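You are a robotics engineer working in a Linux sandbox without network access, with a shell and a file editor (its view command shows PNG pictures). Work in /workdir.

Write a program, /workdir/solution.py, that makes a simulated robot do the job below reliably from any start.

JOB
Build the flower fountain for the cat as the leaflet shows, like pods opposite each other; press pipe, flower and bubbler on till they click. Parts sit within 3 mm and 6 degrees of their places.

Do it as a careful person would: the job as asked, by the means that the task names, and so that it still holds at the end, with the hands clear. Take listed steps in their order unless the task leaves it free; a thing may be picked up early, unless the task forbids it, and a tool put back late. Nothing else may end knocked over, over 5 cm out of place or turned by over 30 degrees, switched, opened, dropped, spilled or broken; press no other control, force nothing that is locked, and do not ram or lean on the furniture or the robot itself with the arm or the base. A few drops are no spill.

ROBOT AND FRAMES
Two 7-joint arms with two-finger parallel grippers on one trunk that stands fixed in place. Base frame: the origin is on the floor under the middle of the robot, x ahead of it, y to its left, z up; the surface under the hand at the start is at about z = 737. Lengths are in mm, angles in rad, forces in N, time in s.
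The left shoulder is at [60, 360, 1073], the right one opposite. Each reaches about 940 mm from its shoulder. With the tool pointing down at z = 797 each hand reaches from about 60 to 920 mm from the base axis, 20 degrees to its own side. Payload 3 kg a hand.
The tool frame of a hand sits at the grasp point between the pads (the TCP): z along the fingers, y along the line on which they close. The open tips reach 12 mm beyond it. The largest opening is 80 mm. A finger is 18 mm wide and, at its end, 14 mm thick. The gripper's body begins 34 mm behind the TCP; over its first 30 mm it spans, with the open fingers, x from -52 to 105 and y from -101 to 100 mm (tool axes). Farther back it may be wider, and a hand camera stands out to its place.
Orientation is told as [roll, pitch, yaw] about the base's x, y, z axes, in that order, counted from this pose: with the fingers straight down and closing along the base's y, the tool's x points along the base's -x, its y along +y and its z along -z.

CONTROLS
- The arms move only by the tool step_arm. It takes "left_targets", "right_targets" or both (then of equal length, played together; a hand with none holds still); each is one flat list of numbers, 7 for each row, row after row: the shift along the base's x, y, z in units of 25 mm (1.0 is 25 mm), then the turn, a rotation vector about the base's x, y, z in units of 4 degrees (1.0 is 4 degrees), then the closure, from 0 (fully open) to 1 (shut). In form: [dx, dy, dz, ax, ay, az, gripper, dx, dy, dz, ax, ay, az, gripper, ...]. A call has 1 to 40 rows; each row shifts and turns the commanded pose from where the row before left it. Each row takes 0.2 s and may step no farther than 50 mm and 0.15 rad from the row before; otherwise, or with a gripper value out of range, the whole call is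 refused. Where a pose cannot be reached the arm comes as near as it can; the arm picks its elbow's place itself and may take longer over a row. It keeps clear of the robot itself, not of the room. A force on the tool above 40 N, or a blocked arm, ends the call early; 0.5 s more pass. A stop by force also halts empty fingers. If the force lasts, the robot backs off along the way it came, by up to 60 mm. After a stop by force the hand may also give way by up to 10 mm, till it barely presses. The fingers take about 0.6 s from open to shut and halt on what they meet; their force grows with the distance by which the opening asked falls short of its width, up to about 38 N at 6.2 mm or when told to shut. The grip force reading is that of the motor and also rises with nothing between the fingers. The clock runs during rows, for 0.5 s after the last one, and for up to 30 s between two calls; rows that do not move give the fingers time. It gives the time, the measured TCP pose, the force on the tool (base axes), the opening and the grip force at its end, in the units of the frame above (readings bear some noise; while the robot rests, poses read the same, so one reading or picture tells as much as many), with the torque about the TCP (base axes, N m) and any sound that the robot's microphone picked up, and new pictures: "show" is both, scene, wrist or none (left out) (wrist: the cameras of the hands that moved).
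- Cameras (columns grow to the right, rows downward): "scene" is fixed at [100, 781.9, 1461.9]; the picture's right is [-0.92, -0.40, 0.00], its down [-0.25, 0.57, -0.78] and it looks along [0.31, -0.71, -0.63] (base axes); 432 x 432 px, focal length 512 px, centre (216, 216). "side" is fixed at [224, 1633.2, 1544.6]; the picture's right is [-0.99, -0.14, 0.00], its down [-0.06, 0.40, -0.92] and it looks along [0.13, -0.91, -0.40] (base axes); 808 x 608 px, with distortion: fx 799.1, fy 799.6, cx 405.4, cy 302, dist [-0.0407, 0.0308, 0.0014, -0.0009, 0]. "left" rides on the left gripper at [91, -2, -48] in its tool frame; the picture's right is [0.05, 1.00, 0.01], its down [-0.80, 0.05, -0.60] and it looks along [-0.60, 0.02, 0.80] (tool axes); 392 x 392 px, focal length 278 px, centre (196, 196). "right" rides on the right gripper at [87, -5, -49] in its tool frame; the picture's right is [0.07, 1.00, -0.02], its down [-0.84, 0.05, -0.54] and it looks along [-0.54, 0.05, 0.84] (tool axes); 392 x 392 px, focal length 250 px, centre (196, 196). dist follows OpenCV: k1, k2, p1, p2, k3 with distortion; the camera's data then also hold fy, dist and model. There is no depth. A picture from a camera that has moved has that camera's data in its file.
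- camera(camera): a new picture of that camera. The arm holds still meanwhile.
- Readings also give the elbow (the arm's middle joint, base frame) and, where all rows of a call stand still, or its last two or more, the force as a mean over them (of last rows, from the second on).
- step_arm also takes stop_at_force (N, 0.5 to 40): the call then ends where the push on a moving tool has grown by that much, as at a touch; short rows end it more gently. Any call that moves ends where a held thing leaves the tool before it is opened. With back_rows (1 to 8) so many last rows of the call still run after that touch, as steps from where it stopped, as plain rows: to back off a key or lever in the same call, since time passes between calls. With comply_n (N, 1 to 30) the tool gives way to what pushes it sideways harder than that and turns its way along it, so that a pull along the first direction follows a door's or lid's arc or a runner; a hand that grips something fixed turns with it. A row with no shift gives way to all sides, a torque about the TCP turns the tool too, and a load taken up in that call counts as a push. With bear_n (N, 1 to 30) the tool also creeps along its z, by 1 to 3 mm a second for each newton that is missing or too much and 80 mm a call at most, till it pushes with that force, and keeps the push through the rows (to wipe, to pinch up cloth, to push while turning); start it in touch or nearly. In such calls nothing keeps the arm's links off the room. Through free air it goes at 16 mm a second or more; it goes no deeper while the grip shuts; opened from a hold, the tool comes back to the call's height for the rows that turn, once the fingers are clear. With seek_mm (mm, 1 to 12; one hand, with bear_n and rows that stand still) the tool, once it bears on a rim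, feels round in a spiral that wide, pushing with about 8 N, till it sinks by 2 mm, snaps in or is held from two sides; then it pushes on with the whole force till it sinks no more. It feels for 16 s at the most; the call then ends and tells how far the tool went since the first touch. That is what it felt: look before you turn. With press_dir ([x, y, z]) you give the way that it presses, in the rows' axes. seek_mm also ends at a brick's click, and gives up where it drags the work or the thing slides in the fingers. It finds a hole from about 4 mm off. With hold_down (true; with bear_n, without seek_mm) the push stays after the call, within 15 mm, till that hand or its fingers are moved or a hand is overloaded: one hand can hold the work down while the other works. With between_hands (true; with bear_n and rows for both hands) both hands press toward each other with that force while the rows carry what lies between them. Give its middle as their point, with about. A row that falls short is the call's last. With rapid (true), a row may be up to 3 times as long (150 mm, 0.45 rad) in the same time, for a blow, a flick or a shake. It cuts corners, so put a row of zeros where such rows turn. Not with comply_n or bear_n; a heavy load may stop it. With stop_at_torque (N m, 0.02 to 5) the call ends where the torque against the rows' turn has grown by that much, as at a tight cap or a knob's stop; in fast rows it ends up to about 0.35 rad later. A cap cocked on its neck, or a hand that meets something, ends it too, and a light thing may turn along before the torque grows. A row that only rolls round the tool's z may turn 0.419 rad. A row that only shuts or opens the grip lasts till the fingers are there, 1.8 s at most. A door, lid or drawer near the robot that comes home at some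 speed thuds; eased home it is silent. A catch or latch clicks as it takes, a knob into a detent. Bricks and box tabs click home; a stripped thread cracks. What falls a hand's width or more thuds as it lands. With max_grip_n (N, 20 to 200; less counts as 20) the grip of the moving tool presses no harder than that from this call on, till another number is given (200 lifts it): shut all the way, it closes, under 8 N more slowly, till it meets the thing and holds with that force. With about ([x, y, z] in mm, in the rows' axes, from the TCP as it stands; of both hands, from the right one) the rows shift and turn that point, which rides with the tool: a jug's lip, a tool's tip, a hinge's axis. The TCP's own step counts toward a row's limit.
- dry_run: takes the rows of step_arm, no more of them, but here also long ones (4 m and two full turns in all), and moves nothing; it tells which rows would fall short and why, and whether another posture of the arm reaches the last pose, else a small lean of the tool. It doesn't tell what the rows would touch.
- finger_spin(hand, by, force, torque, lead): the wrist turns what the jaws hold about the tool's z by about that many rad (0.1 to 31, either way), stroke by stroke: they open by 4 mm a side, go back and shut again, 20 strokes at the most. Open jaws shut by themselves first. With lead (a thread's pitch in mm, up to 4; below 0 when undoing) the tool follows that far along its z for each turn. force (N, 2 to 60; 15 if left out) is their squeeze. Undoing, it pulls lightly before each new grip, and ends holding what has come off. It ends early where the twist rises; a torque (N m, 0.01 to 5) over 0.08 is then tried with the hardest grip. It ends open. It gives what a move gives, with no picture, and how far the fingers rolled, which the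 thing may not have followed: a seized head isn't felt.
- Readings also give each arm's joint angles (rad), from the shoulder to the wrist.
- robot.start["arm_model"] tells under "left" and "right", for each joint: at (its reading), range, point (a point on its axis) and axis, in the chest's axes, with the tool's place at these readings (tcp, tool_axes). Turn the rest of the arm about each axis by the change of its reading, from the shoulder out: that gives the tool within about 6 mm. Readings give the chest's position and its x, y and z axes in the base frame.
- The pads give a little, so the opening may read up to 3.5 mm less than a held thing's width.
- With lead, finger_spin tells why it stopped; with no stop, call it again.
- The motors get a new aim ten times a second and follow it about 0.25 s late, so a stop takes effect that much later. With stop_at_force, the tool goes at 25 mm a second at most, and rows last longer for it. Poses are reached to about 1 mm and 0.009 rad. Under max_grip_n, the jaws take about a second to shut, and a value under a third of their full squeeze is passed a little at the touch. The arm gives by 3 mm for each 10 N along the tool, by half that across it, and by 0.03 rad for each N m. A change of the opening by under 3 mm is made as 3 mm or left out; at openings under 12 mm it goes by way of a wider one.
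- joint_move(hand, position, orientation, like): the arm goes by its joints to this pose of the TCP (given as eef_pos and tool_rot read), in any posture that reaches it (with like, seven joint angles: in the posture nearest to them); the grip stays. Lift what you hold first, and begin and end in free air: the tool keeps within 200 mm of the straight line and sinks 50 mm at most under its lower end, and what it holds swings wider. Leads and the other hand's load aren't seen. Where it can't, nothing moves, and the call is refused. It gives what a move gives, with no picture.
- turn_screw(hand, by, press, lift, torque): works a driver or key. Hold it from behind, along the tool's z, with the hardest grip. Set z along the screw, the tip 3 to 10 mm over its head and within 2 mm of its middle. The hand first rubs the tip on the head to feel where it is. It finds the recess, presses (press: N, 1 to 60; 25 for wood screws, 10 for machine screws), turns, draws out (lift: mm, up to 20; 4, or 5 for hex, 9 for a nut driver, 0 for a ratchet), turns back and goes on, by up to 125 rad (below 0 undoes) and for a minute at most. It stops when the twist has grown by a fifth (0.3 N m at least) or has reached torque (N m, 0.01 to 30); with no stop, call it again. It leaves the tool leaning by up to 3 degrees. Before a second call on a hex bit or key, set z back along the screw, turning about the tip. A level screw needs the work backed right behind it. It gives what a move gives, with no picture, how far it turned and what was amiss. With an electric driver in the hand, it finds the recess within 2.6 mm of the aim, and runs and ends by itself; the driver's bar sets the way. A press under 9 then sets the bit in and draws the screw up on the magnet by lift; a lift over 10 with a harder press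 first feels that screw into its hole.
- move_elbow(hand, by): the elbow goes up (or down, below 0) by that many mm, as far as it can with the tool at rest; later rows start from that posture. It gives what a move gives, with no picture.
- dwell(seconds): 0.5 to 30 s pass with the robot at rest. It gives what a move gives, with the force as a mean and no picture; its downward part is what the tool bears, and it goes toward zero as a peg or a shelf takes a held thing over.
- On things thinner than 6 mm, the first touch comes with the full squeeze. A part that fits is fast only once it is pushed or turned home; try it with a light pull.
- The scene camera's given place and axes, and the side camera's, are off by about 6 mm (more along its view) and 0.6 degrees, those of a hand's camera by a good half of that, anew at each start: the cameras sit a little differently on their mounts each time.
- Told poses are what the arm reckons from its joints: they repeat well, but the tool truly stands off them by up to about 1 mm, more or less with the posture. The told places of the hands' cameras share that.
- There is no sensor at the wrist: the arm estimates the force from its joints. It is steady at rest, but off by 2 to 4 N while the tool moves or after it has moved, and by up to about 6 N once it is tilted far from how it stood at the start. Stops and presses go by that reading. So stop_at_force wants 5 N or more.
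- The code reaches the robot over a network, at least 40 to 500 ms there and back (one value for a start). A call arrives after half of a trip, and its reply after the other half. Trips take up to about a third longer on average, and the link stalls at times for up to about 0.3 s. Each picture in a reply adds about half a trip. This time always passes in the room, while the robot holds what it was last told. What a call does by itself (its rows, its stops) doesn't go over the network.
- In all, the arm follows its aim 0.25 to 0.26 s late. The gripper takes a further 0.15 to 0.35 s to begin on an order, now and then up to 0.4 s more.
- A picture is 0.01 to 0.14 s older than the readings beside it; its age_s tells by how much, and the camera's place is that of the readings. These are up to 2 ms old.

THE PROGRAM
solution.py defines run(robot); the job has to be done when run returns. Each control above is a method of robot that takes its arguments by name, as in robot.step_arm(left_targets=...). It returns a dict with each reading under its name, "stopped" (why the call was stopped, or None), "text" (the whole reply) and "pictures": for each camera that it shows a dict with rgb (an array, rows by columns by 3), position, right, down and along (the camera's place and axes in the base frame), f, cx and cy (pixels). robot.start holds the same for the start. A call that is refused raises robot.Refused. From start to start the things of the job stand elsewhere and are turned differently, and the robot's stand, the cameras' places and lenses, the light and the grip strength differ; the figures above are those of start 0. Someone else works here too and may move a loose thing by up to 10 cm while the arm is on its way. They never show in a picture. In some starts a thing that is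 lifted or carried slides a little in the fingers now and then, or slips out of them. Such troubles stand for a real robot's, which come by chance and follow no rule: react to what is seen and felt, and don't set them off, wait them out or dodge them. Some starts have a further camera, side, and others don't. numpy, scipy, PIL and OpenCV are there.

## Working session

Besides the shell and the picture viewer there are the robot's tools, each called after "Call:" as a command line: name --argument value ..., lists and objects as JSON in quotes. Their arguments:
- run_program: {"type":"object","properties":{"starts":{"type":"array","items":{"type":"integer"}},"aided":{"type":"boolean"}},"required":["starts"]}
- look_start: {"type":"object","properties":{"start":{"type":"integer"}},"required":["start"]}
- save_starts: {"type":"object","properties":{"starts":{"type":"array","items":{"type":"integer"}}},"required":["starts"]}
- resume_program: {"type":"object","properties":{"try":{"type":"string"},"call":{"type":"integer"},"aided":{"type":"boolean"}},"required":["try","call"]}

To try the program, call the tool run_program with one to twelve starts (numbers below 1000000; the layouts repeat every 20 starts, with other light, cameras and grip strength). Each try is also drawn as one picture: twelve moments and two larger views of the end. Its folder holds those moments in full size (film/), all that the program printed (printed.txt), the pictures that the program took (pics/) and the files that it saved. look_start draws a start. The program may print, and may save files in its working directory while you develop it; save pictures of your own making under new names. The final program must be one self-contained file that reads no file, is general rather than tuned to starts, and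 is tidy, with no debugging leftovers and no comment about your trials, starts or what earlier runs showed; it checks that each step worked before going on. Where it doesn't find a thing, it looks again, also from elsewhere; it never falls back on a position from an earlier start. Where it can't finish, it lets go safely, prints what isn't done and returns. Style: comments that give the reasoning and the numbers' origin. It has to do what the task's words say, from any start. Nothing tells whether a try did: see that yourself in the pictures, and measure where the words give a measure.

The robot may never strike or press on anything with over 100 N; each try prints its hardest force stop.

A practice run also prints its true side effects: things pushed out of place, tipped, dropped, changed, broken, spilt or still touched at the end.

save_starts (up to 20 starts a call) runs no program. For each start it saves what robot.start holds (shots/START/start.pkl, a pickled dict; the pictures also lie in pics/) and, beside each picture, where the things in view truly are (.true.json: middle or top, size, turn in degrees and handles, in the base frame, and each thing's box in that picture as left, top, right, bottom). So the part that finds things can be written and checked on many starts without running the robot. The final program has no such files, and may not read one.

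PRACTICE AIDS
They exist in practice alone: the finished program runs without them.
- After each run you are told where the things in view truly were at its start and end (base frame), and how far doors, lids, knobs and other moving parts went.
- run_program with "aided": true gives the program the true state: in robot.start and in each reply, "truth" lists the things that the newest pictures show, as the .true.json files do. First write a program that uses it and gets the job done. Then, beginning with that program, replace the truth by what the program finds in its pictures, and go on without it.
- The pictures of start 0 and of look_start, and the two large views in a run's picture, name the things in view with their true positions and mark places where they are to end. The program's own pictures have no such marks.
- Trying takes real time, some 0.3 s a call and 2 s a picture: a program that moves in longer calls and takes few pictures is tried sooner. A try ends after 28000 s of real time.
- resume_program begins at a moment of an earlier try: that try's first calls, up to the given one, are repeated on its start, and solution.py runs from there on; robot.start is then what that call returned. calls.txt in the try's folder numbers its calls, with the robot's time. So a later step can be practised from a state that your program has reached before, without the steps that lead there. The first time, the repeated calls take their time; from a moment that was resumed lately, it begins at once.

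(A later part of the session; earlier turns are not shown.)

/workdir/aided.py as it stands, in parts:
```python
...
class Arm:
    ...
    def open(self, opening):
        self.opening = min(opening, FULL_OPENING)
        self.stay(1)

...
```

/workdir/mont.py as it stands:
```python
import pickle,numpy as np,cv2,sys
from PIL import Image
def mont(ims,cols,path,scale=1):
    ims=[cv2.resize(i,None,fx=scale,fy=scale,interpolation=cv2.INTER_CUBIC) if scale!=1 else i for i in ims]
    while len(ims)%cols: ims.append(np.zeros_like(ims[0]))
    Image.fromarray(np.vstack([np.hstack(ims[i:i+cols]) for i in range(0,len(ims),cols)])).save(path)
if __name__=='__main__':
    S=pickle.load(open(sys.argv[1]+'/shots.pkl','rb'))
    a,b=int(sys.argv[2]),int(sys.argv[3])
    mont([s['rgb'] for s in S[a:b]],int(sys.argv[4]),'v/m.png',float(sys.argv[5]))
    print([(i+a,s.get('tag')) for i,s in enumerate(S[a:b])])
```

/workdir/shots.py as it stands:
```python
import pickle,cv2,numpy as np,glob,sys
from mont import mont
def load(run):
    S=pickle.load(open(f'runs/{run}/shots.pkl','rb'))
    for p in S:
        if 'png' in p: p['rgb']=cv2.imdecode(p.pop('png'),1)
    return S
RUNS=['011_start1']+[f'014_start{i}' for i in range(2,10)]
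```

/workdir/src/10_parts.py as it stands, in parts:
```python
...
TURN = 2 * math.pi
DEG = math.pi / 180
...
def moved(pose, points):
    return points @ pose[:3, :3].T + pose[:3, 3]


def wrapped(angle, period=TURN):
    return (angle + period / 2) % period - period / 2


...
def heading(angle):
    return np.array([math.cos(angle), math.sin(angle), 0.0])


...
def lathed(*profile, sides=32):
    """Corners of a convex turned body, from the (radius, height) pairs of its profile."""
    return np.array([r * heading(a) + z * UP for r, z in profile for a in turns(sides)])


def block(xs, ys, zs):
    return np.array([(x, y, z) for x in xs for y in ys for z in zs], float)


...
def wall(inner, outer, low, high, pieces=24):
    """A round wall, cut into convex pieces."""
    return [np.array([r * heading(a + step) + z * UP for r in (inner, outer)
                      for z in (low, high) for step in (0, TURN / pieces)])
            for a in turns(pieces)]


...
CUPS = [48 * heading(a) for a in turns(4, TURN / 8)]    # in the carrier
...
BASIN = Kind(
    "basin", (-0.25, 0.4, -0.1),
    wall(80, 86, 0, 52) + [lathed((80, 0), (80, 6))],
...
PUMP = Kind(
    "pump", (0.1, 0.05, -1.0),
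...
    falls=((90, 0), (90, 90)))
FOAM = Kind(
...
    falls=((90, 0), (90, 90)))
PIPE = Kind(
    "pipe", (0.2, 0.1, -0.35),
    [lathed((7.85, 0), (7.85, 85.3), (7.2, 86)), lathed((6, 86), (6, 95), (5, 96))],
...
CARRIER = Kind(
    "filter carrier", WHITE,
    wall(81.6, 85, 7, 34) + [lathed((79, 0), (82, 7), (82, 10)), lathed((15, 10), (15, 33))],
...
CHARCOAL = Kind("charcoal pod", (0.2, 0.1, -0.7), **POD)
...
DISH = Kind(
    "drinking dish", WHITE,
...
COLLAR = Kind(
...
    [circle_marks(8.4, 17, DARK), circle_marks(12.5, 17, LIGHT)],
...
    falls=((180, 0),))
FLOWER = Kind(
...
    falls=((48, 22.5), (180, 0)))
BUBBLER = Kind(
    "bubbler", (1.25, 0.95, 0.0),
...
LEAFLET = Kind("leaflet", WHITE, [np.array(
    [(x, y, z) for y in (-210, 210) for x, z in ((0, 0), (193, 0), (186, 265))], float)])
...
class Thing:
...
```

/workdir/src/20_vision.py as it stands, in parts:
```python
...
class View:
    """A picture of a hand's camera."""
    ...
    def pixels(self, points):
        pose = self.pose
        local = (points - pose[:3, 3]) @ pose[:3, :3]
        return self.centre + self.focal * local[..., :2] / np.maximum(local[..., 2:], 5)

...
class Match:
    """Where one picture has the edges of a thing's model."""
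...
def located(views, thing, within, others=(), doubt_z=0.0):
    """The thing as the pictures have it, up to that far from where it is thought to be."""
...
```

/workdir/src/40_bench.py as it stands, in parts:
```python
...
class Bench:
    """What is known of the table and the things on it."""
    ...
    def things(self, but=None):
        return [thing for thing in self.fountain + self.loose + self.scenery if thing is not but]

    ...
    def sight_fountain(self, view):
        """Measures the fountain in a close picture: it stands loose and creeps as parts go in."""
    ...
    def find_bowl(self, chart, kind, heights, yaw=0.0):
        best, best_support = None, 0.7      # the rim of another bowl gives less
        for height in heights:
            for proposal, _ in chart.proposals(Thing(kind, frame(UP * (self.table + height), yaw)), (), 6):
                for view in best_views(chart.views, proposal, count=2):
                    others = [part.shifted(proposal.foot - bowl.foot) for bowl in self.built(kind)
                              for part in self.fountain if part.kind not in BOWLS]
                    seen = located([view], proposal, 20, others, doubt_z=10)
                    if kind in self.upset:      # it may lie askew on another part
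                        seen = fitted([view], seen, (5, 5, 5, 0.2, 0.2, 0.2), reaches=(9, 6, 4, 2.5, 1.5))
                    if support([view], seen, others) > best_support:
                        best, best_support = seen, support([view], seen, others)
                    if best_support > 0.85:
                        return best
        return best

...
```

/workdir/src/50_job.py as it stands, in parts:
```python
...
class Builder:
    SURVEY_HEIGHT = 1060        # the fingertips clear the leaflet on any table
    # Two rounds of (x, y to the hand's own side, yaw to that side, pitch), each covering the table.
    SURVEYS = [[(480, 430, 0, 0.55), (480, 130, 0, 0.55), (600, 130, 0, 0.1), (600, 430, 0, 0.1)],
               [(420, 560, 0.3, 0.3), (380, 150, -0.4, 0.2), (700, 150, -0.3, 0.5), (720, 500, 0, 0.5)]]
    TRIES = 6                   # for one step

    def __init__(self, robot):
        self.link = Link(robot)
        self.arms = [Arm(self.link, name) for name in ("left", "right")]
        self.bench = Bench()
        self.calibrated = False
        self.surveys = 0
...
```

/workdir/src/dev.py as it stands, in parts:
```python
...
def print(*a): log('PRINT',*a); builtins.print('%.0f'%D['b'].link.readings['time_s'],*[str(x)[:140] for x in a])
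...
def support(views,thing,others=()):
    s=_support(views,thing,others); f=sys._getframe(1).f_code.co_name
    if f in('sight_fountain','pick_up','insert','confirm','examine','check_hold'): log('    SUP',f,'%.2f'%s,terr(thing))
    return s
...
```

```bash
cd /workdir && python - <<'E'
s=open('src/10_parts.py').read()
s=s.replace("wall(80, 86, 0, 52) + [lathed((80, 0), (80, 6))],","wall(80, 86, 0, 52) + [lathed((80, 0), (80, 6)), block((-50.8, 50.8), (-22, 22), (6, 13.6))],")
s=s.replace("lathed((15, 10), (15, 33))],\n","lathed((15, 10), (15, 33))]\n    + [cup + lathed((24, 10), (24, 18)) for cup in CUPS],\n")
open('src/10_parts.py','w').write(s)
s=open('src/50_job.py').read()
s=s.replace("(700, 150, -0.3, 0.5), (720, 500, 0, 0.5)","(630, 160, -0.4, 0.4), (640, 520, 0, 0.4)")
open('src/50_job.py','w').write(s)
s=open('src/40_bench.py').read()
s=s.replace("None, 0.7      # the rim of another bowl gives less","None, 0.5")
open('src/40_bench.py','w').write(s)
E
cat > vt.py <<'E'
"""offline harness: replays stored shots of dev runs"""
import time,sys,pickle,glob
exec(''.join(open(f).read() for f in sorted(glob.glob('src/[0-9]0_*.py'))))
from shots import load,RUNS
from mont import mont
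np.set_printoptions(precision=1,suppress=True,linewidth=200)
NAMES={'fountain pump':PUMP,'pump foam block':FOAM,'riser pipe':PIPE,'filter carrier':CARRIER,'charcoal pod':CHARCOAL,'resin pod':RESIN,'drinking dish':DISH,'leaf collar':COLLAR,'flower spout':FLOWER,'spout bubbler':BUBBLER,'fountain basin':BASIN,'fountain leaflet':LEAFLET}
KINDS={k.name:k for k in NAMES.values()}
def terr(t,T):
    C=[w for w in T if w['name'] in NAMES and NAMES[w['name']].name==t.kind.name]
    if not C: return f'{t.kind.name} at {t.foot} yaw {t.yaw/DEG:.0f} tilt {t.tilt/DEG:.0f}'
    w=min(C,key=lambda w:math.dist(w['centre'],t.middle)); c=np.array(w['centre'])-2.4*heading(w['yaw']*DEG)*(t.kind is COLLAR)
    return f"{t.kind.name[:8]} err {t.middle-c} dyaw {wrapped(t.yaw-w['yaw']*DEG,TURN/(t.kind.symmetry or 9999))/DEG:.1f} tilt {t.tilt/DEG:.0f}/{w['tilt']}"
class FA: pass
def view(p):
    a=FA(); a.mount_error=p['mount']; a.width=p['w']; a.pose=p['tool']; a.name=p['hand']; a.held=p['held'] and Thing(KINDS[p['held'][0]],p['held'][1]); v=View(p,a); v.p=p; return v
def bench(p):
    b=Bench(); T=[Thing(KINDS[k],q.copy()) for k,q in p['things']]; b.table=p['table']; b.fountain=T[:p['n']+1]; b.loose=T[p['n']+1:-1]; b.scenery=T[-1:]; return b
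def draw(v,things,others=(),scale=1,crop=None):
    im=cv2.resize(v.p['rgb'],None,fx=scale,fy=scale,interpolation=cv2.INTER_CUBIC)
    for t in things:
        m=Match(v,t,[o for o in others if o is not t],1.5)
        for q,o,g in zip(v.pixels(moved(t.pose,m.points)),m.offsets,m.grades):
            cv2.circle(im,tuple(((q+.5)*scale-.5).round().astype(int)),1,(0,255,0) if g/(1+(o/1.3)**4)>.5 else (255,0,0),-1)
    if crop:
        c=(v.pixels(things[0].middle)+.5)*scale; im=cv2.getRectSubPix(im,(crop,crop),tuple(map(float,c.round())))
    return im
E
cat > a.py <<'E'
from vt import *
I=[]
for r in ['016_start2','016_start5','016_start8','016_start15']:
    S=load(r)
    for i,p in enumerate(S[:-1]):
        if p['tag']=='confirm' and S[i+1]['tag']=='confirm':
            b=bench(p); t=b.fountain[-1]
            if t.kind not in(FOAM,CHARCOAL): continue
            V=[view(p),view(S[i+1])]; b.sight_fountain(V[1]); u=located(V,t,3,b.things(t),6); print(r[-2:],i,'%.2f'%support(V,u,b.things(t)),terr(u,p['truth']))
            if abs(u.foot-t.foot).max()>2: I+=[draw(v,[u],b.things(t),2,300) for v in V]
if I: mont(I[:12],4,'v/m.png')
E
python a.py; grep -B5 -m1 "something else" runs/016_start5/log.txt
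```

```text
t2 32 0.77 foam blo err [-0.8  0.8  0.7] dyaw -0.0 tilt 0/0
t2 56 0.84 foam blo err [-1.1  0.3  1.4] dyaw 0.6 tilt 0/0
t2 84 0.79 charcoal err [-1.1  0.1  0.5] dyaw 0.0 tilt 0/0
t2 96 0.71 charcoal err [-0.1  0.   3.4] dyaw -0.0 tilt 0/0
t5 32 0.89 foam blo err [-0.9  0.   0. ] dyaw -0.6 tilt 0/0
t5 38 0.83 foam blo err [-0.5 -0.8  0.8] dyaw -0.7 tilt 0/0
t5 69 0.72 charcoal err [0.  0.9 4.1] dyaw -0.0 tilt 0/0
t8 32 0.90 foam blo err [ 0.3 -0.6  0. ] dyaw 0.1 tilt 0/0
t8 38 0.87 foam blo err [-0.5 -0.6  0.5] dyaw -0.4 tilt 0/0
t8 54 0.73 charcoal err [0.5 1.2 6.3] dyaw 0.0 tilt 0/0
t8 76 0.73 charcoal err [-0.5 -0.3 -0.7] dyaw 0.0 tilt 0/0
t8 88 0.76 charcoal err [ 0.3 -0.2 -0.3] dyaw 0.0 tilt 0/0
15 31 0.82 foam blo err [-0.7  0.  -0.2] dyaw 0.3 tilt 0/0
15 39 0.81 foam blo err [-0.1 -0.3 -0.3] dyaw -0.3 tilt 0/0
15 55 0.63 charcoal err [-0.8 -2.1  0.8] dyaw 0.0 tilt 0/0
15 67 0.73 charcoal err [-0.   0.4  3. ] dyaw 0.0 tilt 0/0
 522.7     SUP examine 0.97 charcoal pod err [-0.3  0.6 -0.1] dyaw -0.0 tilt 1/0
 531.9   shot 84 examine right [ 531.5 -768.4  868.8] [-41.   17.2]
 535.7   shot 85 examine right [ 495.  -723.7  864.6] [-126.9   -0.1]
 541.8   shot 86 examine right [ 481.9 -739.4  863.5] [45.1  0.2]
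 541.8     SUP examine 0.24 charcoal pod err [ -68.3 -268.5   19.1] dyaw -0.0 tilt 91/0
 541.8 PRINT Looking again: what looked like the charcoal pod is something else.
```

View /workdir/v/m.png

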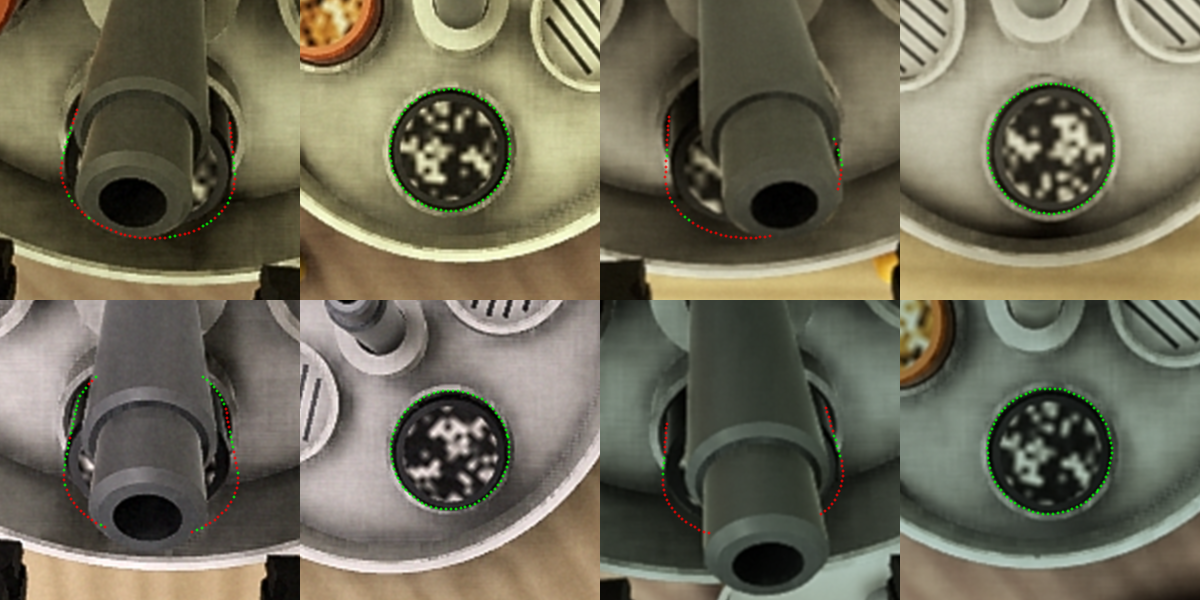

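```bash
cd /workdir && ls && cat src/10_parts.py
```

```text
a.py
aided.py
build.py
lib0.py
m1.py
m2.py
meas.py
mont.py
pics
refine.py
refine2.py
runs
shots
shots.py
solution.py
src
start0
t_col.py
t_plan.py
t_vis1.py
t_vis2.py
t_vis3.py
t_vis4.py
t_vis5.py
tools_truth.py
v
vt.py
"""Builds the cat's flower fountain in the order of its leaflet.

The hand cameras are first calibrated on the basin. Then, part by part: look at
the fountain, look at the part, grip it, check how it sits in the fingers, feel
it into its seat, and look whether it is there. Lengths are in mm, angles in rad.
"""
import functools
import itertools
import math
import re
from dataclasses import dataclass, field, replace

import cv2
import numpy as np
from scipy.optimize import least_squares
from scipy.spatial import ConvexHull
from scipy.spatial.transform import Rotation

TURN = 2 * math.pi
DEG = math.pi / 180
UP = np.array([0.0, 0.0, 1.0])


class Setback(Exception):
    """A step did not work out; it may be tried again after a new look."""

    def __init__(self, message, upset=None):
        super().__init__(message)
        self.upset = upset      # the kind of part that may have fallen over


# ---------------------------------------------------------------- geometry

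def frame(at=(0, 0, 0), yaw=0.0, pitch=0.0, spin=0.0):
    """A 4 x 4 pose: spun about its own z, pitched about y, then turned about z."""
    pose = np.eye(4)
    pose[:3, :3] = Rotation.from_euler("ZYZ", [yaw, pitch, spin]).as_matrix()
    pose[:3, 3] = at
    return pose


def moved(pose, points):
    return points @ pose[:3, :3].T + pose[:3, 3]


def wrapped(angle, period=TURN):
    return (angle + period / 2) % period - period / 2


def unit(vectors):
    return vectors / np.maximum(np.linalg.norm(vectors, axis=-1, keepdims=True), 1e-9)


def heading(angle):
    return np.array([math.cos(angle), math.sin(angle), 0.0])


def turns(count, first=0.0):
    return first + np.arange(count) * TURN / count


def lathed(*profile, sides=32):
    """Corners of a convex turned body, from the (radius, height) pairs of its profile."""
    return np.array([r * heading(a) + z * UP for r, z in profile for a in turns(sides)])


def block(xs, ys, zs):
    return np.array([(x, y, z) for x in xs for y in ys for z in zs], float)


def cushion(half_x, half_y, height, rounding):
    """Corners of a block with rounded edges."""
    core = block((-half_x, half_x), (-half_y, half_y), (0, height))
    octant = unit(block((0, 1), (0, 1), (0, 1))[1:])
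    return np.vstack([c + np.sign(c - core.mean(0)) * rounding * (octant - 1) for c in core])


def wall(inner, outer, low, high, pieces=24):
    """A round wall, cut into convex pieces."""
    return [np.array([r * heading(a + step) + z * UP for r in (inner, outer)
                      for z in (low, high) for step in (0, TURN / pieces)])
            for a in turns(pieces)]


def rosette(count, middle, length, width, low, high):
    """Leaves or petals: flat ovals round the axis, the first one along x."""
    oval = lathed((1, low), (1, high), sides=16) * [length / 2, width / 2, 1] + [middle, 0, 0]
    return [moved(frame(yaw=a), oval) for a in turns(count)]


# A mark is a row of: point on a crisp edge, the edge's direction (anticlockwise
# from above), and whether the inner side is the lighter one.
LIGHT, DARK, EITHER = 1, -1, 0


def circle_marks(radius, height, inside, count=48, at=(0, 0, 0)):
    return np.array([[*(radius * heading(a) + height * UP + at), *heading(a + TURN / 4), inside]
                     for a in turns(count)])


def oblong_marks(x0, x1, half_width, height, inside, spacing=3.5):
    corners = block((x0, x1), (-half_width, half_width), (height,))[[0, 2, 3, 1]]
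    rows = []
    for start, end in zip(corners, np.roll(corners, -1, axis=0)):
        length = np.linalg.norm(end - start)
        along = (end - start) / length
        for s in np.linspace(3, length - 3, int(length / spacing)):
            rows.append([*(start + s * along), *along, inside])
    return np.array(rows)


# ------------------------------------------------------------------- parts
# Sizes are those of the kit, measured in calibrated close-ups. Each part's
# origin is the middle of its foot, with z up as it sits in the fountain.

@dataclass(eq=False)
class Kind:
    name: str
    tint: tuple                 # warmth, greenness, and lightness against the table
    solids: list                # convex pieces, as arrays of corners
    marks: list = field(default_factory=list)
    symmetry: int = 0           # it looks the same this often in a turn; 0 if round
    keyed: bool = False         # its seat takes it at those turns only
    seat: float = 0.0           # height of its foot over the table when built in
    entry: float = 0.0          # height of its foot where it first meets its guide
    clicks: bool = False
    tip_height: float = 0.0     # of the fingertips over its foot: clear of its seat's rim
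    grip_width: float = 0.0
    grip_sides: int = 24        # the fingers can close on it at this many turns
    leans: tuple = (0, 15, -15, 30, 45)     # of the hand against its axis, degrees
    falls: tuple = ()           # (tilt, spin) in degrees at which it can lie after a fall

    def __post_init__(self):
        self.marks = np.vstack(self.marks) if self.marks else np.zeros((0, 7))
        self.corners = np.vstack(self.solids)
        self.faces = [np.unique(ConvexHull(s).equations.round(5), axis=0) for s in self.solids]
        self.radius = np.hypot(*self.corners[:, :2].T).max()
        self.height = self.corners[:, 2].max()


WHITE, WOOD = (0.1, 0.1, 0.25), (0.55, 0.2, 0.0)
FOAM_BAY = 36.8         # from the basin's middle to that of a foam bay
CUPS = [48 * heading(a) for a in turns(4, TURN / 8)]    # in the carrier
PIPE_TOP = 132          # over the table, once the pipe is on the pump
PIPE_PLATE = 8          # thickness of the plate on which the pipe is laid out

BASIN = Kind(
    "basin", (-0.25, 0.4, -0.1),
    wall(80, 86, 0, 52) + [lathed((80, 0), (80, 6)), block((-50.8, 50.8), (-22, 22), (6, 13.6))],
    [circle_marks(85.5, 51.5, EITHER, 80), circle_marks(79.6, 50.7, DARK, 80),
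     oblong_marks(-50.8, 50.8, 22, 14.2, LIGHT), oblong_marks(-22.5, 22.5, 17.5, 13, DARK),
     oblong_marks(27.3, 46.3, 17.5, 13, DARK), oblong_marks(-46.3, -27.3, 17.5, 13, DARK)],
    symmetry=2)
PUMP = Kind(
    "pump", (0.1, 0.05, -1.0),
    [cushion(21.8, 16.8, 29.8, 2), lathed((5, 30), (5, 40.5), (3.8, 42))],
    symmetry=2, keyed=True, seat=6, entry=14.6, tip_height=12, grip_width=34, grip_sides=2,
    falls=((90, 0), (90, 90)))
FOAM = Kind(
    "foam block", (-1.0, 0.2, -0.3), [cushion(9, 17, 28.2, 2)],
    symmetry=2, keyed=True, seat=6, entry=14.6, tip_height=11.5, grip_width=34, grip_sides=2,
    falls=((90, 0), (90, 90)))
PIPE = Kind(
    "pipe", (0.2, 0.1, -0.35),
    [lathed((7.85, 0), (7.85, 85.3), (7.2, 86)), lathed((6, 86), (6, 95), (5, 96))],
    [circle_marks(3.3, 96, DARK, 24)],
    seat=36, entry=48, clicks=True, tip_height=64, grip_width=16, falls=((90, 0),))
# The pipe comes 54 mm out of the seated carrier's hub, more than fits under the
# palm, so the hand leans far enough for the pipe to pass on the camera's side.
CARRIER = Kind(
    "filter carrier", WHITE,
    wall(81.6, 85, 7, 34) + [lathed((79, 0), (82, 7), (82, 10)), lathed((15, 10), (15, 33))]
    + [cup + lathed((24, 10), (24, 18)) for cup in CUPS],
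    [circle_marks(8.7, 33.3, DARK), circle_marks(15, 33, EITHER),
     circle_marks(85.1, 33.5, LIGHT, 80)]
    + [circle_marks(20.6, 17, DARK, 32, cup) for cup in CUPS]
    + [circle_marks(24, 18.7, LIGHT, 32, cup) for cup in CUPS],
    symmetry=4, seat=45, entry=PIPE_TOP, tip_height=16, grip_width=30, grip_sides=4, leans=(43,))
POD = dict(solids=[lathed((18.8, 0), (19.9, 1), (19.9, 21), (18.8, 22))],
           seat=55, entry=64, tip_height=11.5, grip_width=40, falls=((90, 0),))
CHARCOAL = Kind("charcoal pod", (0.2, 0.1, -0.7), **POD)
RESIN = Kind("resin pod", (1.1, -0.05, 0.0), **POD)
DISH = Kind(
    "drinking dish", WHITE,
    wall(85, 89, 7, 20) + [lathed((80, 0), (85, 7), (85, 10)), lathed((14, 10), (14, 30))],
    [circle_marks(8.6, 30, DARK), circle_marks(85.5, 19.8, DARK, 80),
     circle_marks(89, 20, LIGHT, 80)]
    + [circle_marks(2, 10.1, DARK, 8, 68 * heading(a)) for a in turns(24)],
    symmetry=24, seat=72, entry=PIPE_TOP, tip_height=19, grip_width=28, leans=(0, 15, 30, 40))
COLLAR = Kind(
    "leaf collar", (0.05, 1.3, -0.6), [lathed((12.5, 0), (12.5, 17))] + rosette(5, 18.8, 17, 12.3, 5, 7.4),
    [circle_marks(8.4, 17, DARK), circle_marks(12.5, 17, LIGHT)],
    symmetry=5, seat=102, entry=PIPE_TOP, tip_height=10, grip_width=25, grip_sides=20,
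    falls=((180, 0),))
FLOWER = Kind(
    "flower", (0.35, -0.6, 0.1), [lathed((11, 0), (11, 22))] + rosette(8, 18.3, 18.3, 12.4, 17.2, 19.7),
    [circle_marks(6.2, 21, DARK), circle_marks(11, 22, LIGHT)],
    symmetry=8, seat=122, entry=PIPE_TOP, clicks=True, tip_height=7, grip_width=55, grip_sides=8,
    falls=((48, 22.5), (180, 0)))
BUBBLER = Kind(
    "bubbler", (1.25, 0.95, 0.0),
    [lathed((5, 0), (6, 1), (6, 7.5)), lathed((10.5, 7.5), (10.5, 16.5), (7.5, 20), (3, 21.2))],
    seat=136, entry=144, clicks=True, tip_height=11.2, grip_width=21, falls=((55, 0), (90, 0), (135, 0)))

BOWLS = (BASIN, CARRIER, DISH)      # large, and known by their marks alone
# The leaflet's panels 2 to 9.
STEPS = [PUMP, FOAM, FOAM, PIPE, CARRIER, CHARCOAL, RESIN, CHARCOAL, RESIN,
         DISH, COLLAR, FLOWER, BUBBLER]

# The leaflet's stand: a wedge whose front edge lies on the table along y.
LEAFLET = Kind("leaflet", WHITE, [np.array(
    [(x, y, z) for y in (-210, 210) for x, z in ((0, 0), (193, 0), (186, 265))], float)])


@dataclass(eq=False)
class Thing:
    kind: Kind
    pose: np.ndarray

    @property
    def foot(self):
        return self.pose[:3, 3]

    @property
    def middle(self):
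        return moved(self.pose, UP * self.kind.height / 2)

    @property
    def yaw(self):
        return math.atan2(self.pose[1, 0], self.pose[0, 0])

    @property
    def tilt(self):
        return math.acos(np.clip(self.pose[2, 2], -1, 1))

    @property
    def corners(self):
        return moved(self.pose, self.kind.corners)

    @property
    def solids(self):
        return [moved(self.pose, solid) for solid in self.kind.solids]

    def shifted(self, shift):
        return Thing(self.kind, frame(shift) @ self.pose)

    def turned(self, angle):
        """About the vertical through its middle."""
        return Thing(self.kind, frame(self.middle, angle) @ frame(-self.middle) @ self.pose)



def resting(kind, point, tilt=0.0, spin=0.0):
    """A part that stands or lies on a level floor, with its middle over that point of it."""
    thing = Thing(kind, frame(pitch=tilt * DEG, spin=spin * DEG))
    return thing.shifted(point - [*thing.middle[:2], thing.corners[:, 2].min()])
```

```bash
cd /workdir && cat src/20_vision.py
```

```text
# ------------------------------------------------------------------ vision
# Colour only proposes places. A thing counts as seen, and is measured, where the
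# edges of its model fall on edges in the pictures.

def tints(rgb):
    """Warmth, greenness and lightness. They are logarithms, so that a difference
    between two places depends neither on the exposure nor on a colour cast."""
    return np.log(np.maximum(rgb, 0) + 10) @ np.float32([[1, 0, -1], [-1, 2, -1], [1 / 3] * 3]).T


def hidden(points, eye, things):
    """Which of the points have one of the things between them and the eye."""
    rays = unit(eye - points)
    result = np.zeros(len(points), bool)
    for thing in things:
        passing = np.linalg.norm(np.cross(thing.middle - points, rays), axis=1)
        if not (passing < math.hypot(thing.kind.radius, thing.kind.height / 2)).any():
            continue
        starts, ways = moved(np.linalg.inv(thing.pose), points), rays @ thing.pose[:3, :3]
        for faces in thing.kind.faces:
            rates = ways @ faces[:, :3].T + 1e-9
            crossings = -(starts @ faces[:, :3].T + faces[:, 3] + 0.6) / rates    # grazing is free
            enters = np.where(rates < 0, crossings, 0).max(1)
            result |= np.where(rates > 0, crossings, np.inf).min(1) > np.maximum(enters, 2)
    return result


class View:
    """A picture of a hand's camera."""

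    def __init__(self, picture, arm):
        self.arm = arm
        self.told = np.eye(4)
        self.told[:3] = np.transpose([picture[key] for key in ("right", "down", "along", "position")])
        self.focal = picture["f"]
        self.centre = np.array([picture["cx"], picture["cy"]]) - 0.5
        self.rgb = cv2.GaussianBlur(np.float32(picture["rgb"]), (0, 0), 0.6)
        self.hues = tints(cv2.GaussianBlur(self.rgb, (0, 0), 1.0))[..., :2].copy()
        self.size = np.array(self.rgb.shape[1::-1])
        solids = [block(*box) for box in finger_boxes(arm.width)]
        solids = [solid + 2.5 * np.sign(solid - solid.mean(0)) for solid in solids]
        self.fingers = Thing(Kind("fingers", WHITE, solids), arm.pose)

    @property
    def pose(self):
        return self.told @ self.arm.mount_error

    @property
    def eye(self):
        return self.pose[:3, 3]

    def pixels(self, points):
        pose = self.pose
        local = (points - pose[:3, 3]) @ pose[:3, :3]
        return self.centre + self.focal * local[..., :2] / np.maximum(local[..., 2:], 5)

    def frames(self, points):
        pixels = self.pixels(points)
        return ((pixels > 4) & (pixels < self.size - 5)).all(-1)

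    def mask(self, things):
        mask = np.zeros(self.size[::-1], np.uint8)
        for solid in (solid for thing in things for solid in thing.solids):
            outline = cv2.convexHull(np.int32(self.pixels(solid) * 8))
            cv2.fillConvexPoly(mask, outline, 1, shift=3)
        return mask

    def outline(self, thing):
        """Points 2.5 px apart on the thing's silhouette, and its direction there."""
        points, ways = [], []
        for solid in thing.solids:
            pixels = np.float32(self.pixels(solid))
            order = cv2.convexHull(pixels, clockwise=True, returnPoints=False).ravel()
            order = np.append(order, order[0])
            run = np.append(0, np.cumsum(np.linalg.norm(np.diff(pixels[order], axis=0), axis=1)))
            stations = np.arange(1, run[-1], max(2.5, run[-1] / 300))
            points.append(np.transpose([np.interp(stations, run, c) for c in solid[order].T]))
            ways.append(unit(np.diff(solid[order], axis=0))[np.searchsorted(run, stations) - 1])
        points, ways = np.vstack(points), np.vstack(ways)
        beside = np.clip(self.pixels(points) + 2 * self.normals(points, ways), 0, self.size - 1)
        columns, rows = np.round(beside).astype(int).T
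        outer = self.mask([thing])[rows, columns] == 0
        return points[outer], ways[outer]

    def normals(self, points, ways):
        """Outward normals, in the picture, of edges that run anticlockwise."""
        return unit(self.pixels(points + 0.1 * ways) - self.pixels(points))[:, ::-1] * [-1, 1]

    def edges(self, thing, others):
        """The thing's visible edges: points, normals, and the step in tint from outside to inside."""
        kind = thing.kind
        marks = kind.marks[moved(np.linalg.inv(thing.pose), self.eye)[2] > kind.marks[:, 2] + 15]
        points, ways = moved(thing.pose, marks[:, :3]), marks[:, 3:6] @ thing.pose[:3, :3].T
        steps = marks[:, 6:] * UP
        if kind not in BOWLS:
            outline, along = self.outline(thing)
            points, ways = np.vstack([points, outline]), np.vstack([ways, along])
            steps = np.vstack([steps, np.tile(unit(np.subtract(kind.tint, WOOD)), (len(outline), 1))])
        seen = self.frames(points)
        seen[seen] = ~hidden(points[seen], self.eye, [thing, self.fingers, *others])
        return points[seen], self.normals(points, ways)[seen], steps[seen]

    def contrast(self, pixels, normals, steps):
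        """Across the edge at each pixel (a row of them for each normal): the difference in
        colour, and a grade from 0 to 1 for how clear it is and how like the expected step."""
        def sides(image, distance, interpolation):
            return (cv2.remap(image, np.float32(pixels + side * normals[:, None]), None, interpolation,
                              borderMode=cv2.BORDER_REPLICATE) for side in (-distance, distance))

        inside, outside = sides(self.rgb, 0.8, cv2.INTER_CUBIC)
        difference = np.linalg.norm(inside - outside, axis=-1)
        level = np.linalg.norm(inside + outside, axis=-1) / 2 + 40
        relative = (difference / level) ** 2
        # The cameras blur hue more than lightness, so hue is taken farther from the edge.
        seen = np.dstack([np.subtract(*sides(self.hues, 2.0, cv2.INTER_LINEAR)),
                          (inside - outside).sum(-1) / level])
        alike = np.einsum("ijk,ik->ij", unit(seen), steps)
        alike[~steps.any(1)] = 1
        # The wood's grain stays under about 5 %.
        return difference, relative / (relative + 0.06 ** 2) * np.clip(0.6 + alike, 0.25, 1)

    def nearest_edges(self, pixels, normals, steps, reach):
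        """For each pixel, how far out along its normal the best edge lies, and that edge's grade."""
        offsets = np.arange(-reach - 0.5, reach + 0.6, 0.5)
        difference, grade = self.contrast(
            pixels[:, None] + offsets[:, None] * normals[:, None], normals, steps)
        before, here, after = difference[:, :-2], difference[:, 1:-1], difference[:, 2:]
        grade = grade[:, 1:-1] * (here >= before) * (here > after)
        peaks = offsets[1:-1] + 0.25 * (after - before) / np.maximum(2 * here - before - after, 1e-3)
        merit = grade ** 2 * np.sqrt(here) * np.exp(-0.5 * (offsets[1:-1] / reach) ** 2)
        best = np.arange(len(pixels)), merit.argmax(1)
        return np.clip(peaks[best], -reach, reach), grade[best]


def nudge(change, axes=np.eye(4)):
    """A small motion: a shift and a rotation vector, both in the given axes."""
    motion = frame(change[:3])
    motion[:3, :3] = Rotation.from_rotvec(change[3:]).as_matrix()
    return axes @ motion @ np.linalg.inv(axes)


class Match:
    """Where one picture has the edges of a thing's model."""

    def __init__(self, view, thing, others, reach, tolerance=None):
        self.view, self.tolerance = view, (tolerance or reach) / 3
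        points, self.normals, steps = view.edges(thing, others)
        self.points = moved(np.linalg.inv(thing.pose), points)
        self.offsets = self.grades = np.zeros(0)
        pixels = view.pixels(points)
        if len(pixels):
            self.offsets, self.grades = view.nearest_edges(pixels, self.normals, steps, reach)
        self.found = pixels + self.offsets[:, None] * self.normals

    def misses(self, pose):
        """With the thing in that pose, in px. Large ones are shrunk: they are other things' edges."""
        misses = ((self.view.pixels(moved(pose, self.points)) - self.found) * self.normals).sum(1)
        return self.grades * misses / (1 + (misses / self.tolerance) ** 2) ** 0.3


def support(views, thing, others=()):
    """The share of the thing's edges that the pictures show; 0 if too little of it is in view."""
    matches = [Match(view, thing, others, 1.5) for view in views]
    grades = np.hstack([[]] + [m.grades / (1 + (m.offsets / 1.3) ** 4) for m in matches])
    return float(grades.sum() / max(len(grades), 20))


def fitted(views, thing, spread, others=(), axes=None, reaches=(4, 2.5, 1.5)):
    """The thing, moved till its edges fit. spread: the doubt in each part of a nudge, 0 if fixed."""
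    axes = frame(thing.middle) if axes is None else axes
    freedoms = np.diag(spread)[np.flatnonzero(spread)]
    start, change = thing.pose, np.zeros(len(freedoms))
    for reach in reaches:
        matches = [Match(view, thing, others, reach) for view in views]

        def misses(trial):
            pose = nudge(trial @ freedoms, axes) @ start
            return np.hstack([trial] + [match.misses(pose) for match in matches])

        change = least_squares(misses, change, method="lm", xtol=1e-3, ftol=1e-4).x
        thing = Thing(thing.kind, nudge(change @ freedoms, axes) @ start)
    return thing


def scanned(views, poses, shifts, others=()):
    """Of these poses of a thing, each tried at all these shifts, the one that fits best."""
    best, best_score = poses[0], 0
    for thing in poses:
        total, count = 0, 20
        for view in views:
            points, normals, steps = (a[::len(a) // 90 + 1] for a in view.edges(thing, others))
            if len(points):
                total += view.contrast(view.pixels(points[:, None] + shifts), normals, steps)[1].sum(0)
                count += len(points)
        if np.max(total) / count > best_score:
            best_score = np.max(total) / count
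            best = thing.shifted(shifts[np.argmax(total)])
    return best


def spun(thing, step):
    """The thing at every turn about the vertical that looks different, that many mm apart."""
    period = TURN if thing.tilt > 0.1 else TURN / thing.kind.symmetry if thing.kind.symmetry else 0
    size = np.linalg.norm((thing.corners - thing.middle)[:, :2], axis=1).max()
    angles = np.linspace(0, period, max(1, math.ceil(period * min(size, 60) / step)), endpoint=False)
    return [thing.turned(wrapped(angle, period or TURN)) for angle in angles]


def located(views, thing, within, others=(), doubt_z=0.0):
    """The thing as the pictures have it, up to that far from where it is thought to be."""
    step = 1.5 * math.dist(views[0].eye, thing.middle) / views[0].focal

    def shifts(reach):
        across, heights = (np.linspace(-far, far, 2 * round(far / apart) + 1)
                           for far, apart in ((reach, step), (doubt_z, 3 * step)))
        return block(across, across, heights)

    if thing.kind in BOWLS:         # a rim shows the place at any turn
        thing, within = scanned(views, [thing], shifts(within), others), 4
    thing = scanned(views, spun(thing, 2 * step), shifts(within), others)
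    turning = 0.2 if thing.kind.symmetry or thing.tilt > 0.1 else 0
    return fitted(views, thing, (5, 5, doubt_z, 0, 0, turning), others)


def best_views(views, thing, others=(), count=3):
    """The pictures that show most of the thing, the nearest first."""
    corners = thing.corners[::len(thing.corners) // 40 + 1]

    def share(view):
        return np.mean(view.frames(corners) & ~hidden(corners, view.eye, [view.fingers, *others]))

    ranked = [(share(view) - math.dist(view.eye, thing.middle) / 2000, view) for view in views]
    return [view for merit, view in sorted(ranked, key=lambda r: -r[0])[:count] if merit > 0.2]


class Chart:
    """Several pictures laid over each other on level planes, to find a colour in."""
    CELL = 2.5
    XS, YS = np.arange(200, 1100, CELL), np.arange(-850, 850, CELL)
    WEIGHTS = np.float32([1, 1, 0.5])       # shade changes the lightness most

    def __init__(self, views, table, covered=(), bowl=None):
        """A chart of the table's top without the covered things, or of the inside of a bowl."""
        self.views, self.table, self.layers = views, table, []
        middle = (abs(self.YS) < 650)[:, None] & (abs(self.XS - 680) < 300)
        for view in views:
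            free = np.float32(1 - cv2.dilate(view.mask([view.fingers, *covered]), np.ones((5, 5))))
            tint = tints(view.rgb)
            if bowl:
                free *= view.mask([bowl])
                ground = tint[free > 0]
            else:
                seen = self.flattened(view, np.dstack([tint, free]), UP * table)[middle]
                ground = seen[(seen[:, 3] > 0.99) & (seen[:, 0] > 0.28), :3]    # any wood is warm
            if len(ground):
                ground = np.median(ground, axis=0)
                backdrop = np.append(ground[:2], bowl.kind.tint[2] if bowl else 0)
                self.layers.append((view, backdrop, (tint - ground) * self.WEIGHTS, free))
        self.top = np.ones(middle.shape, np.uint8) if bowl else self.table_top()

    def table_top(self):
        """The hull of the wide patches where all pictures show the table's wood."""
        wooden = self.overlaid([np.float32(np.linalg.norm(steps, axis=-1) < 0.3)
                                for _, _, steps, _ in self.layers], [UP * self.table])
        wooden = cv2.morphologyEx(np.uint8(wooden > 0.8), cv2.MORPH_OPEN, np.ones((15, 15)))
        if wooden.any():
            cv2.fillConvexPoly(wooden, cv2.convexHull(cv2.findNonZero(wooden)), 1)
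        return cv2.dilate(wooden, np.ones((15, 15)))

    def flattened(self, view, image, offset):
        """What the image has at that offset from each cell."""
        lens = np.array([[view.focal, 0, view.centre[0]], [0, view.focal, view.centre[1]], [0, 0, 1]])
        cells = np.array([[self.CELL, 0, 0], [0, self.CELL, 0], offset + [self.XS[0], self.YS[0], 0] - view.eye])
        return cv2.warpPerspective(image, lens @ (cells @ view.pose[:3, :3]).T, (len(self.XS), len(self.YS)),
                                   flags=cv2.INTER_LINEAR | cv2.WARP_INVERSE_MAP)

    def overlaid(self, images, offsets):
        """The mean of an image for each picture, at those offsets from each cell."""
        total = np.zeros((len(self.YS), len(self.XS), 2), np.float32)
        for (view, _, _, free), image in zip(self.layers, images):
            for offset in offsets:
                total += self.flattened(view, np.dstack([image * free, free]), offset)
        return total[..., 0] / np.maximum(total[..., 1], len(offsets))

    def likeness(self, kind, offsets):
        """From 0 to 1, how much of that kind's colour the pictures have at those offsets from each cell."""
        images = []
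        for _, backdrop, steps, _ in self.layers:
            step = np.float32(kind.tint - backdrop) * self.WEIGHTS
            along = steps @ step / (step @ step)
            image = np.clip(1.2 * along, 0, 1) * np.clip(3 * unit(steps) @ unit(step) - 1.3, 0, 1)
            if kind is RESIN:       # close to some woods in colour, but speckled
                speckle = cv2.blur(abs(steps[..., 2] - cv2.blur(steps[..., 2], (5, 5))), (3, 3))
                image = np.maximum(image, np.clip(12 * speckle - 0.2, 0, 0.6))
            images.append(image)
        return self.overlaid(images, offsets)

    @staticmethod
    def mean(likeness, stencil):
        return cv2.filter2D(likeness, -1, np.float32(stencil) / stencil.sum())

    def proposals(self, thing, known, count):
        """The thing, which is given at x = y = 0, at the free places where its colour stands out most."""
        kind = thing.kind
        beads = max(1, round(kind.height / kind.radius / 2))        # the pipe is a string of them
        likeness = self.likeness(
            kind, moved(thing.pose, np.outer((np.arange(beads) + 0.5) / beads, UP * kind.height)))
        # Closing fills in the pods' speckles and the gaps between petals.
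        likeness = cv2.morphologyEx(likeness, cv2.MORPH_CLOSE, np.ones((5, 5)))
        size = math.ceil((kind.radius + 10) / self.CELL)
        y, x = np.mgrid[-size:size + 1, -size:size + 1] * self.CELL
        ring = abs(np.hypot(x, y) - kind.radius - 6) < 4
        # The worst side counts, or the border of any large patch would stand out too.
        around = np.max([self.mean(likeness, ring & (side > 0)) for side in (x, -x, y, -y)], axis=0)
        merit = self.mean(likeness, np.clip(kind.radius + 1 - np.hypot(x, y), 0, 4)) - around
        free = self.top.copy()

        def strike_off(point, radius):
            cell = np.round((point[:2] - [self.XS[0], self.YS[0]]) / self.CELL)
            cv2.circle(free, (int(cell[0]), int(cell[1])), round(radius / self.CELL), 0, -1)

        for other in known:
            strike_off(other.middle, other.kind.radius + 4)
        for _ in range(count):
            _, peak, _, (column, row) = cv2.minMaxLoc(merit, free)
            if peak < 0.05:
                return
            place = np.array([self.XS[column], self.YS[row], 0])
            strike_off(place, max(1.3 * kind.radius, 20))
            yield thing.shifted(place), peak

    def leaflet(self, basin):
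        """The leaflet's stand: a white strip with wood before it and, unlike a wall, at both ends."""
        likeness = self.likeness(LEAFLET, [UP * self.table])[::2, ::2]
        y, x = np.mgrid[-50:51, -50:51] * 2 * self.CELL
        xs, ys = np.meshgrid(self.XS[::2] - basin.foot[0], self.YS[::2] - basin.foot[1])
        behind_basin = np.uint8((xs > 0) & (np.hypot(xs, ys) < 420))
        trials = []
        for yaw in np.arange(-45, 46, 2.5) * DEG:       # it faces the robot, to be read
            ahead, aside = x * math.cos(yaw) + y * math.sin(yaw), y * math.cos(yaw) - x * math.sin(yaw)
            strip, before, left, right = (
                self.mean(likeness, (abs(ahead - a) < 12) & (abs(aside - b) < half))
                for a, b, half in ((14, 0, 208), (-14, 0, 208), (10, 230, 18), (10, -230, 18)))
            _, peak, _, (column, row) = cv2.minMaxLoc(strip - before - 0.4 * (left + right), behind_basin)
            trials.append((peak, frame((self.XS[2 * column], self.YS[2 * row], self.table), yaw)))
        pose = max(trials, key=lambda trial: trial[0])[1]
        shifts = block(np.arange(-8, 9, 2), np.arange(-40, 41, 2), (0,)) @ pose[:3, :3].T
        poses = [Thing(LEAFLET, pose @ frame(yaw=a * DEG)) for a in np.arange(-2, 2.1, 0.5)]
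        return fitted(self.views, scanned(self.views, poses, shifts), (9, 9, 0, 0, 0, 0.1))


def calibrate(arm, views, bowls):
    """Finds how the arm's camera truly sits, from pictures of the bowls taken with the hand
    turned and leant in many ways. Returns the table's height, which comes out along with it."""
    doubt = np.array([3, 3, 5, 0.4 * DEG, 0.4 * DEG, 0.4 * DEG])        # as the robot's data say
    sightings = [(view, index, located([view], bowl, 12, doubt_z=8))
                 for index, bowl in enumerate(bowls) for view in best_views(views, bowl, (), len(views))]

    def placed(trial):
        arm.mount_error = nudge(trial[:6] * doubt)
        return [Thing(bowl.kind, bowl.pose @ frame((x, y, trial[6]), turn * DEG))
                for bowl, (x, y, turn) in zip(bowls, trial[7:].reshape(-1, 3))]

    def misses(trial):
        things = placed(trial)
        return np.hstack([2 * trial[:6], 0.1 * trial[6:]]
                         + [match.misses(things[index].pose) for index, match in matches])

    best = np.zeros(7 + 3 * len(bowls))
    for reach in (12, 4, 2.5, 1.5):
        matches = [(index, Match(view, seen, (), min(reach, 2.5), reach)) for view, index, seen in sightings
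                   if reach < 12 or support([view], seen) > 0.7]
        best = least_squares(misses, best, ftol=1e-5).x
        sightings = [(view, index, placed(best)[index]) for view, index, _ in sightings]
    if sum(support([view], seen) > 0.7 for view, _, seen in sightings) < max(4, 0.6 * len(sightings)):
        arm.mount_error = np.eye(4)
        raise Setback(f"the {arm.name} camera's pictures don't agree with each other")
    return bowls[0].foot[2] + best[6]
```

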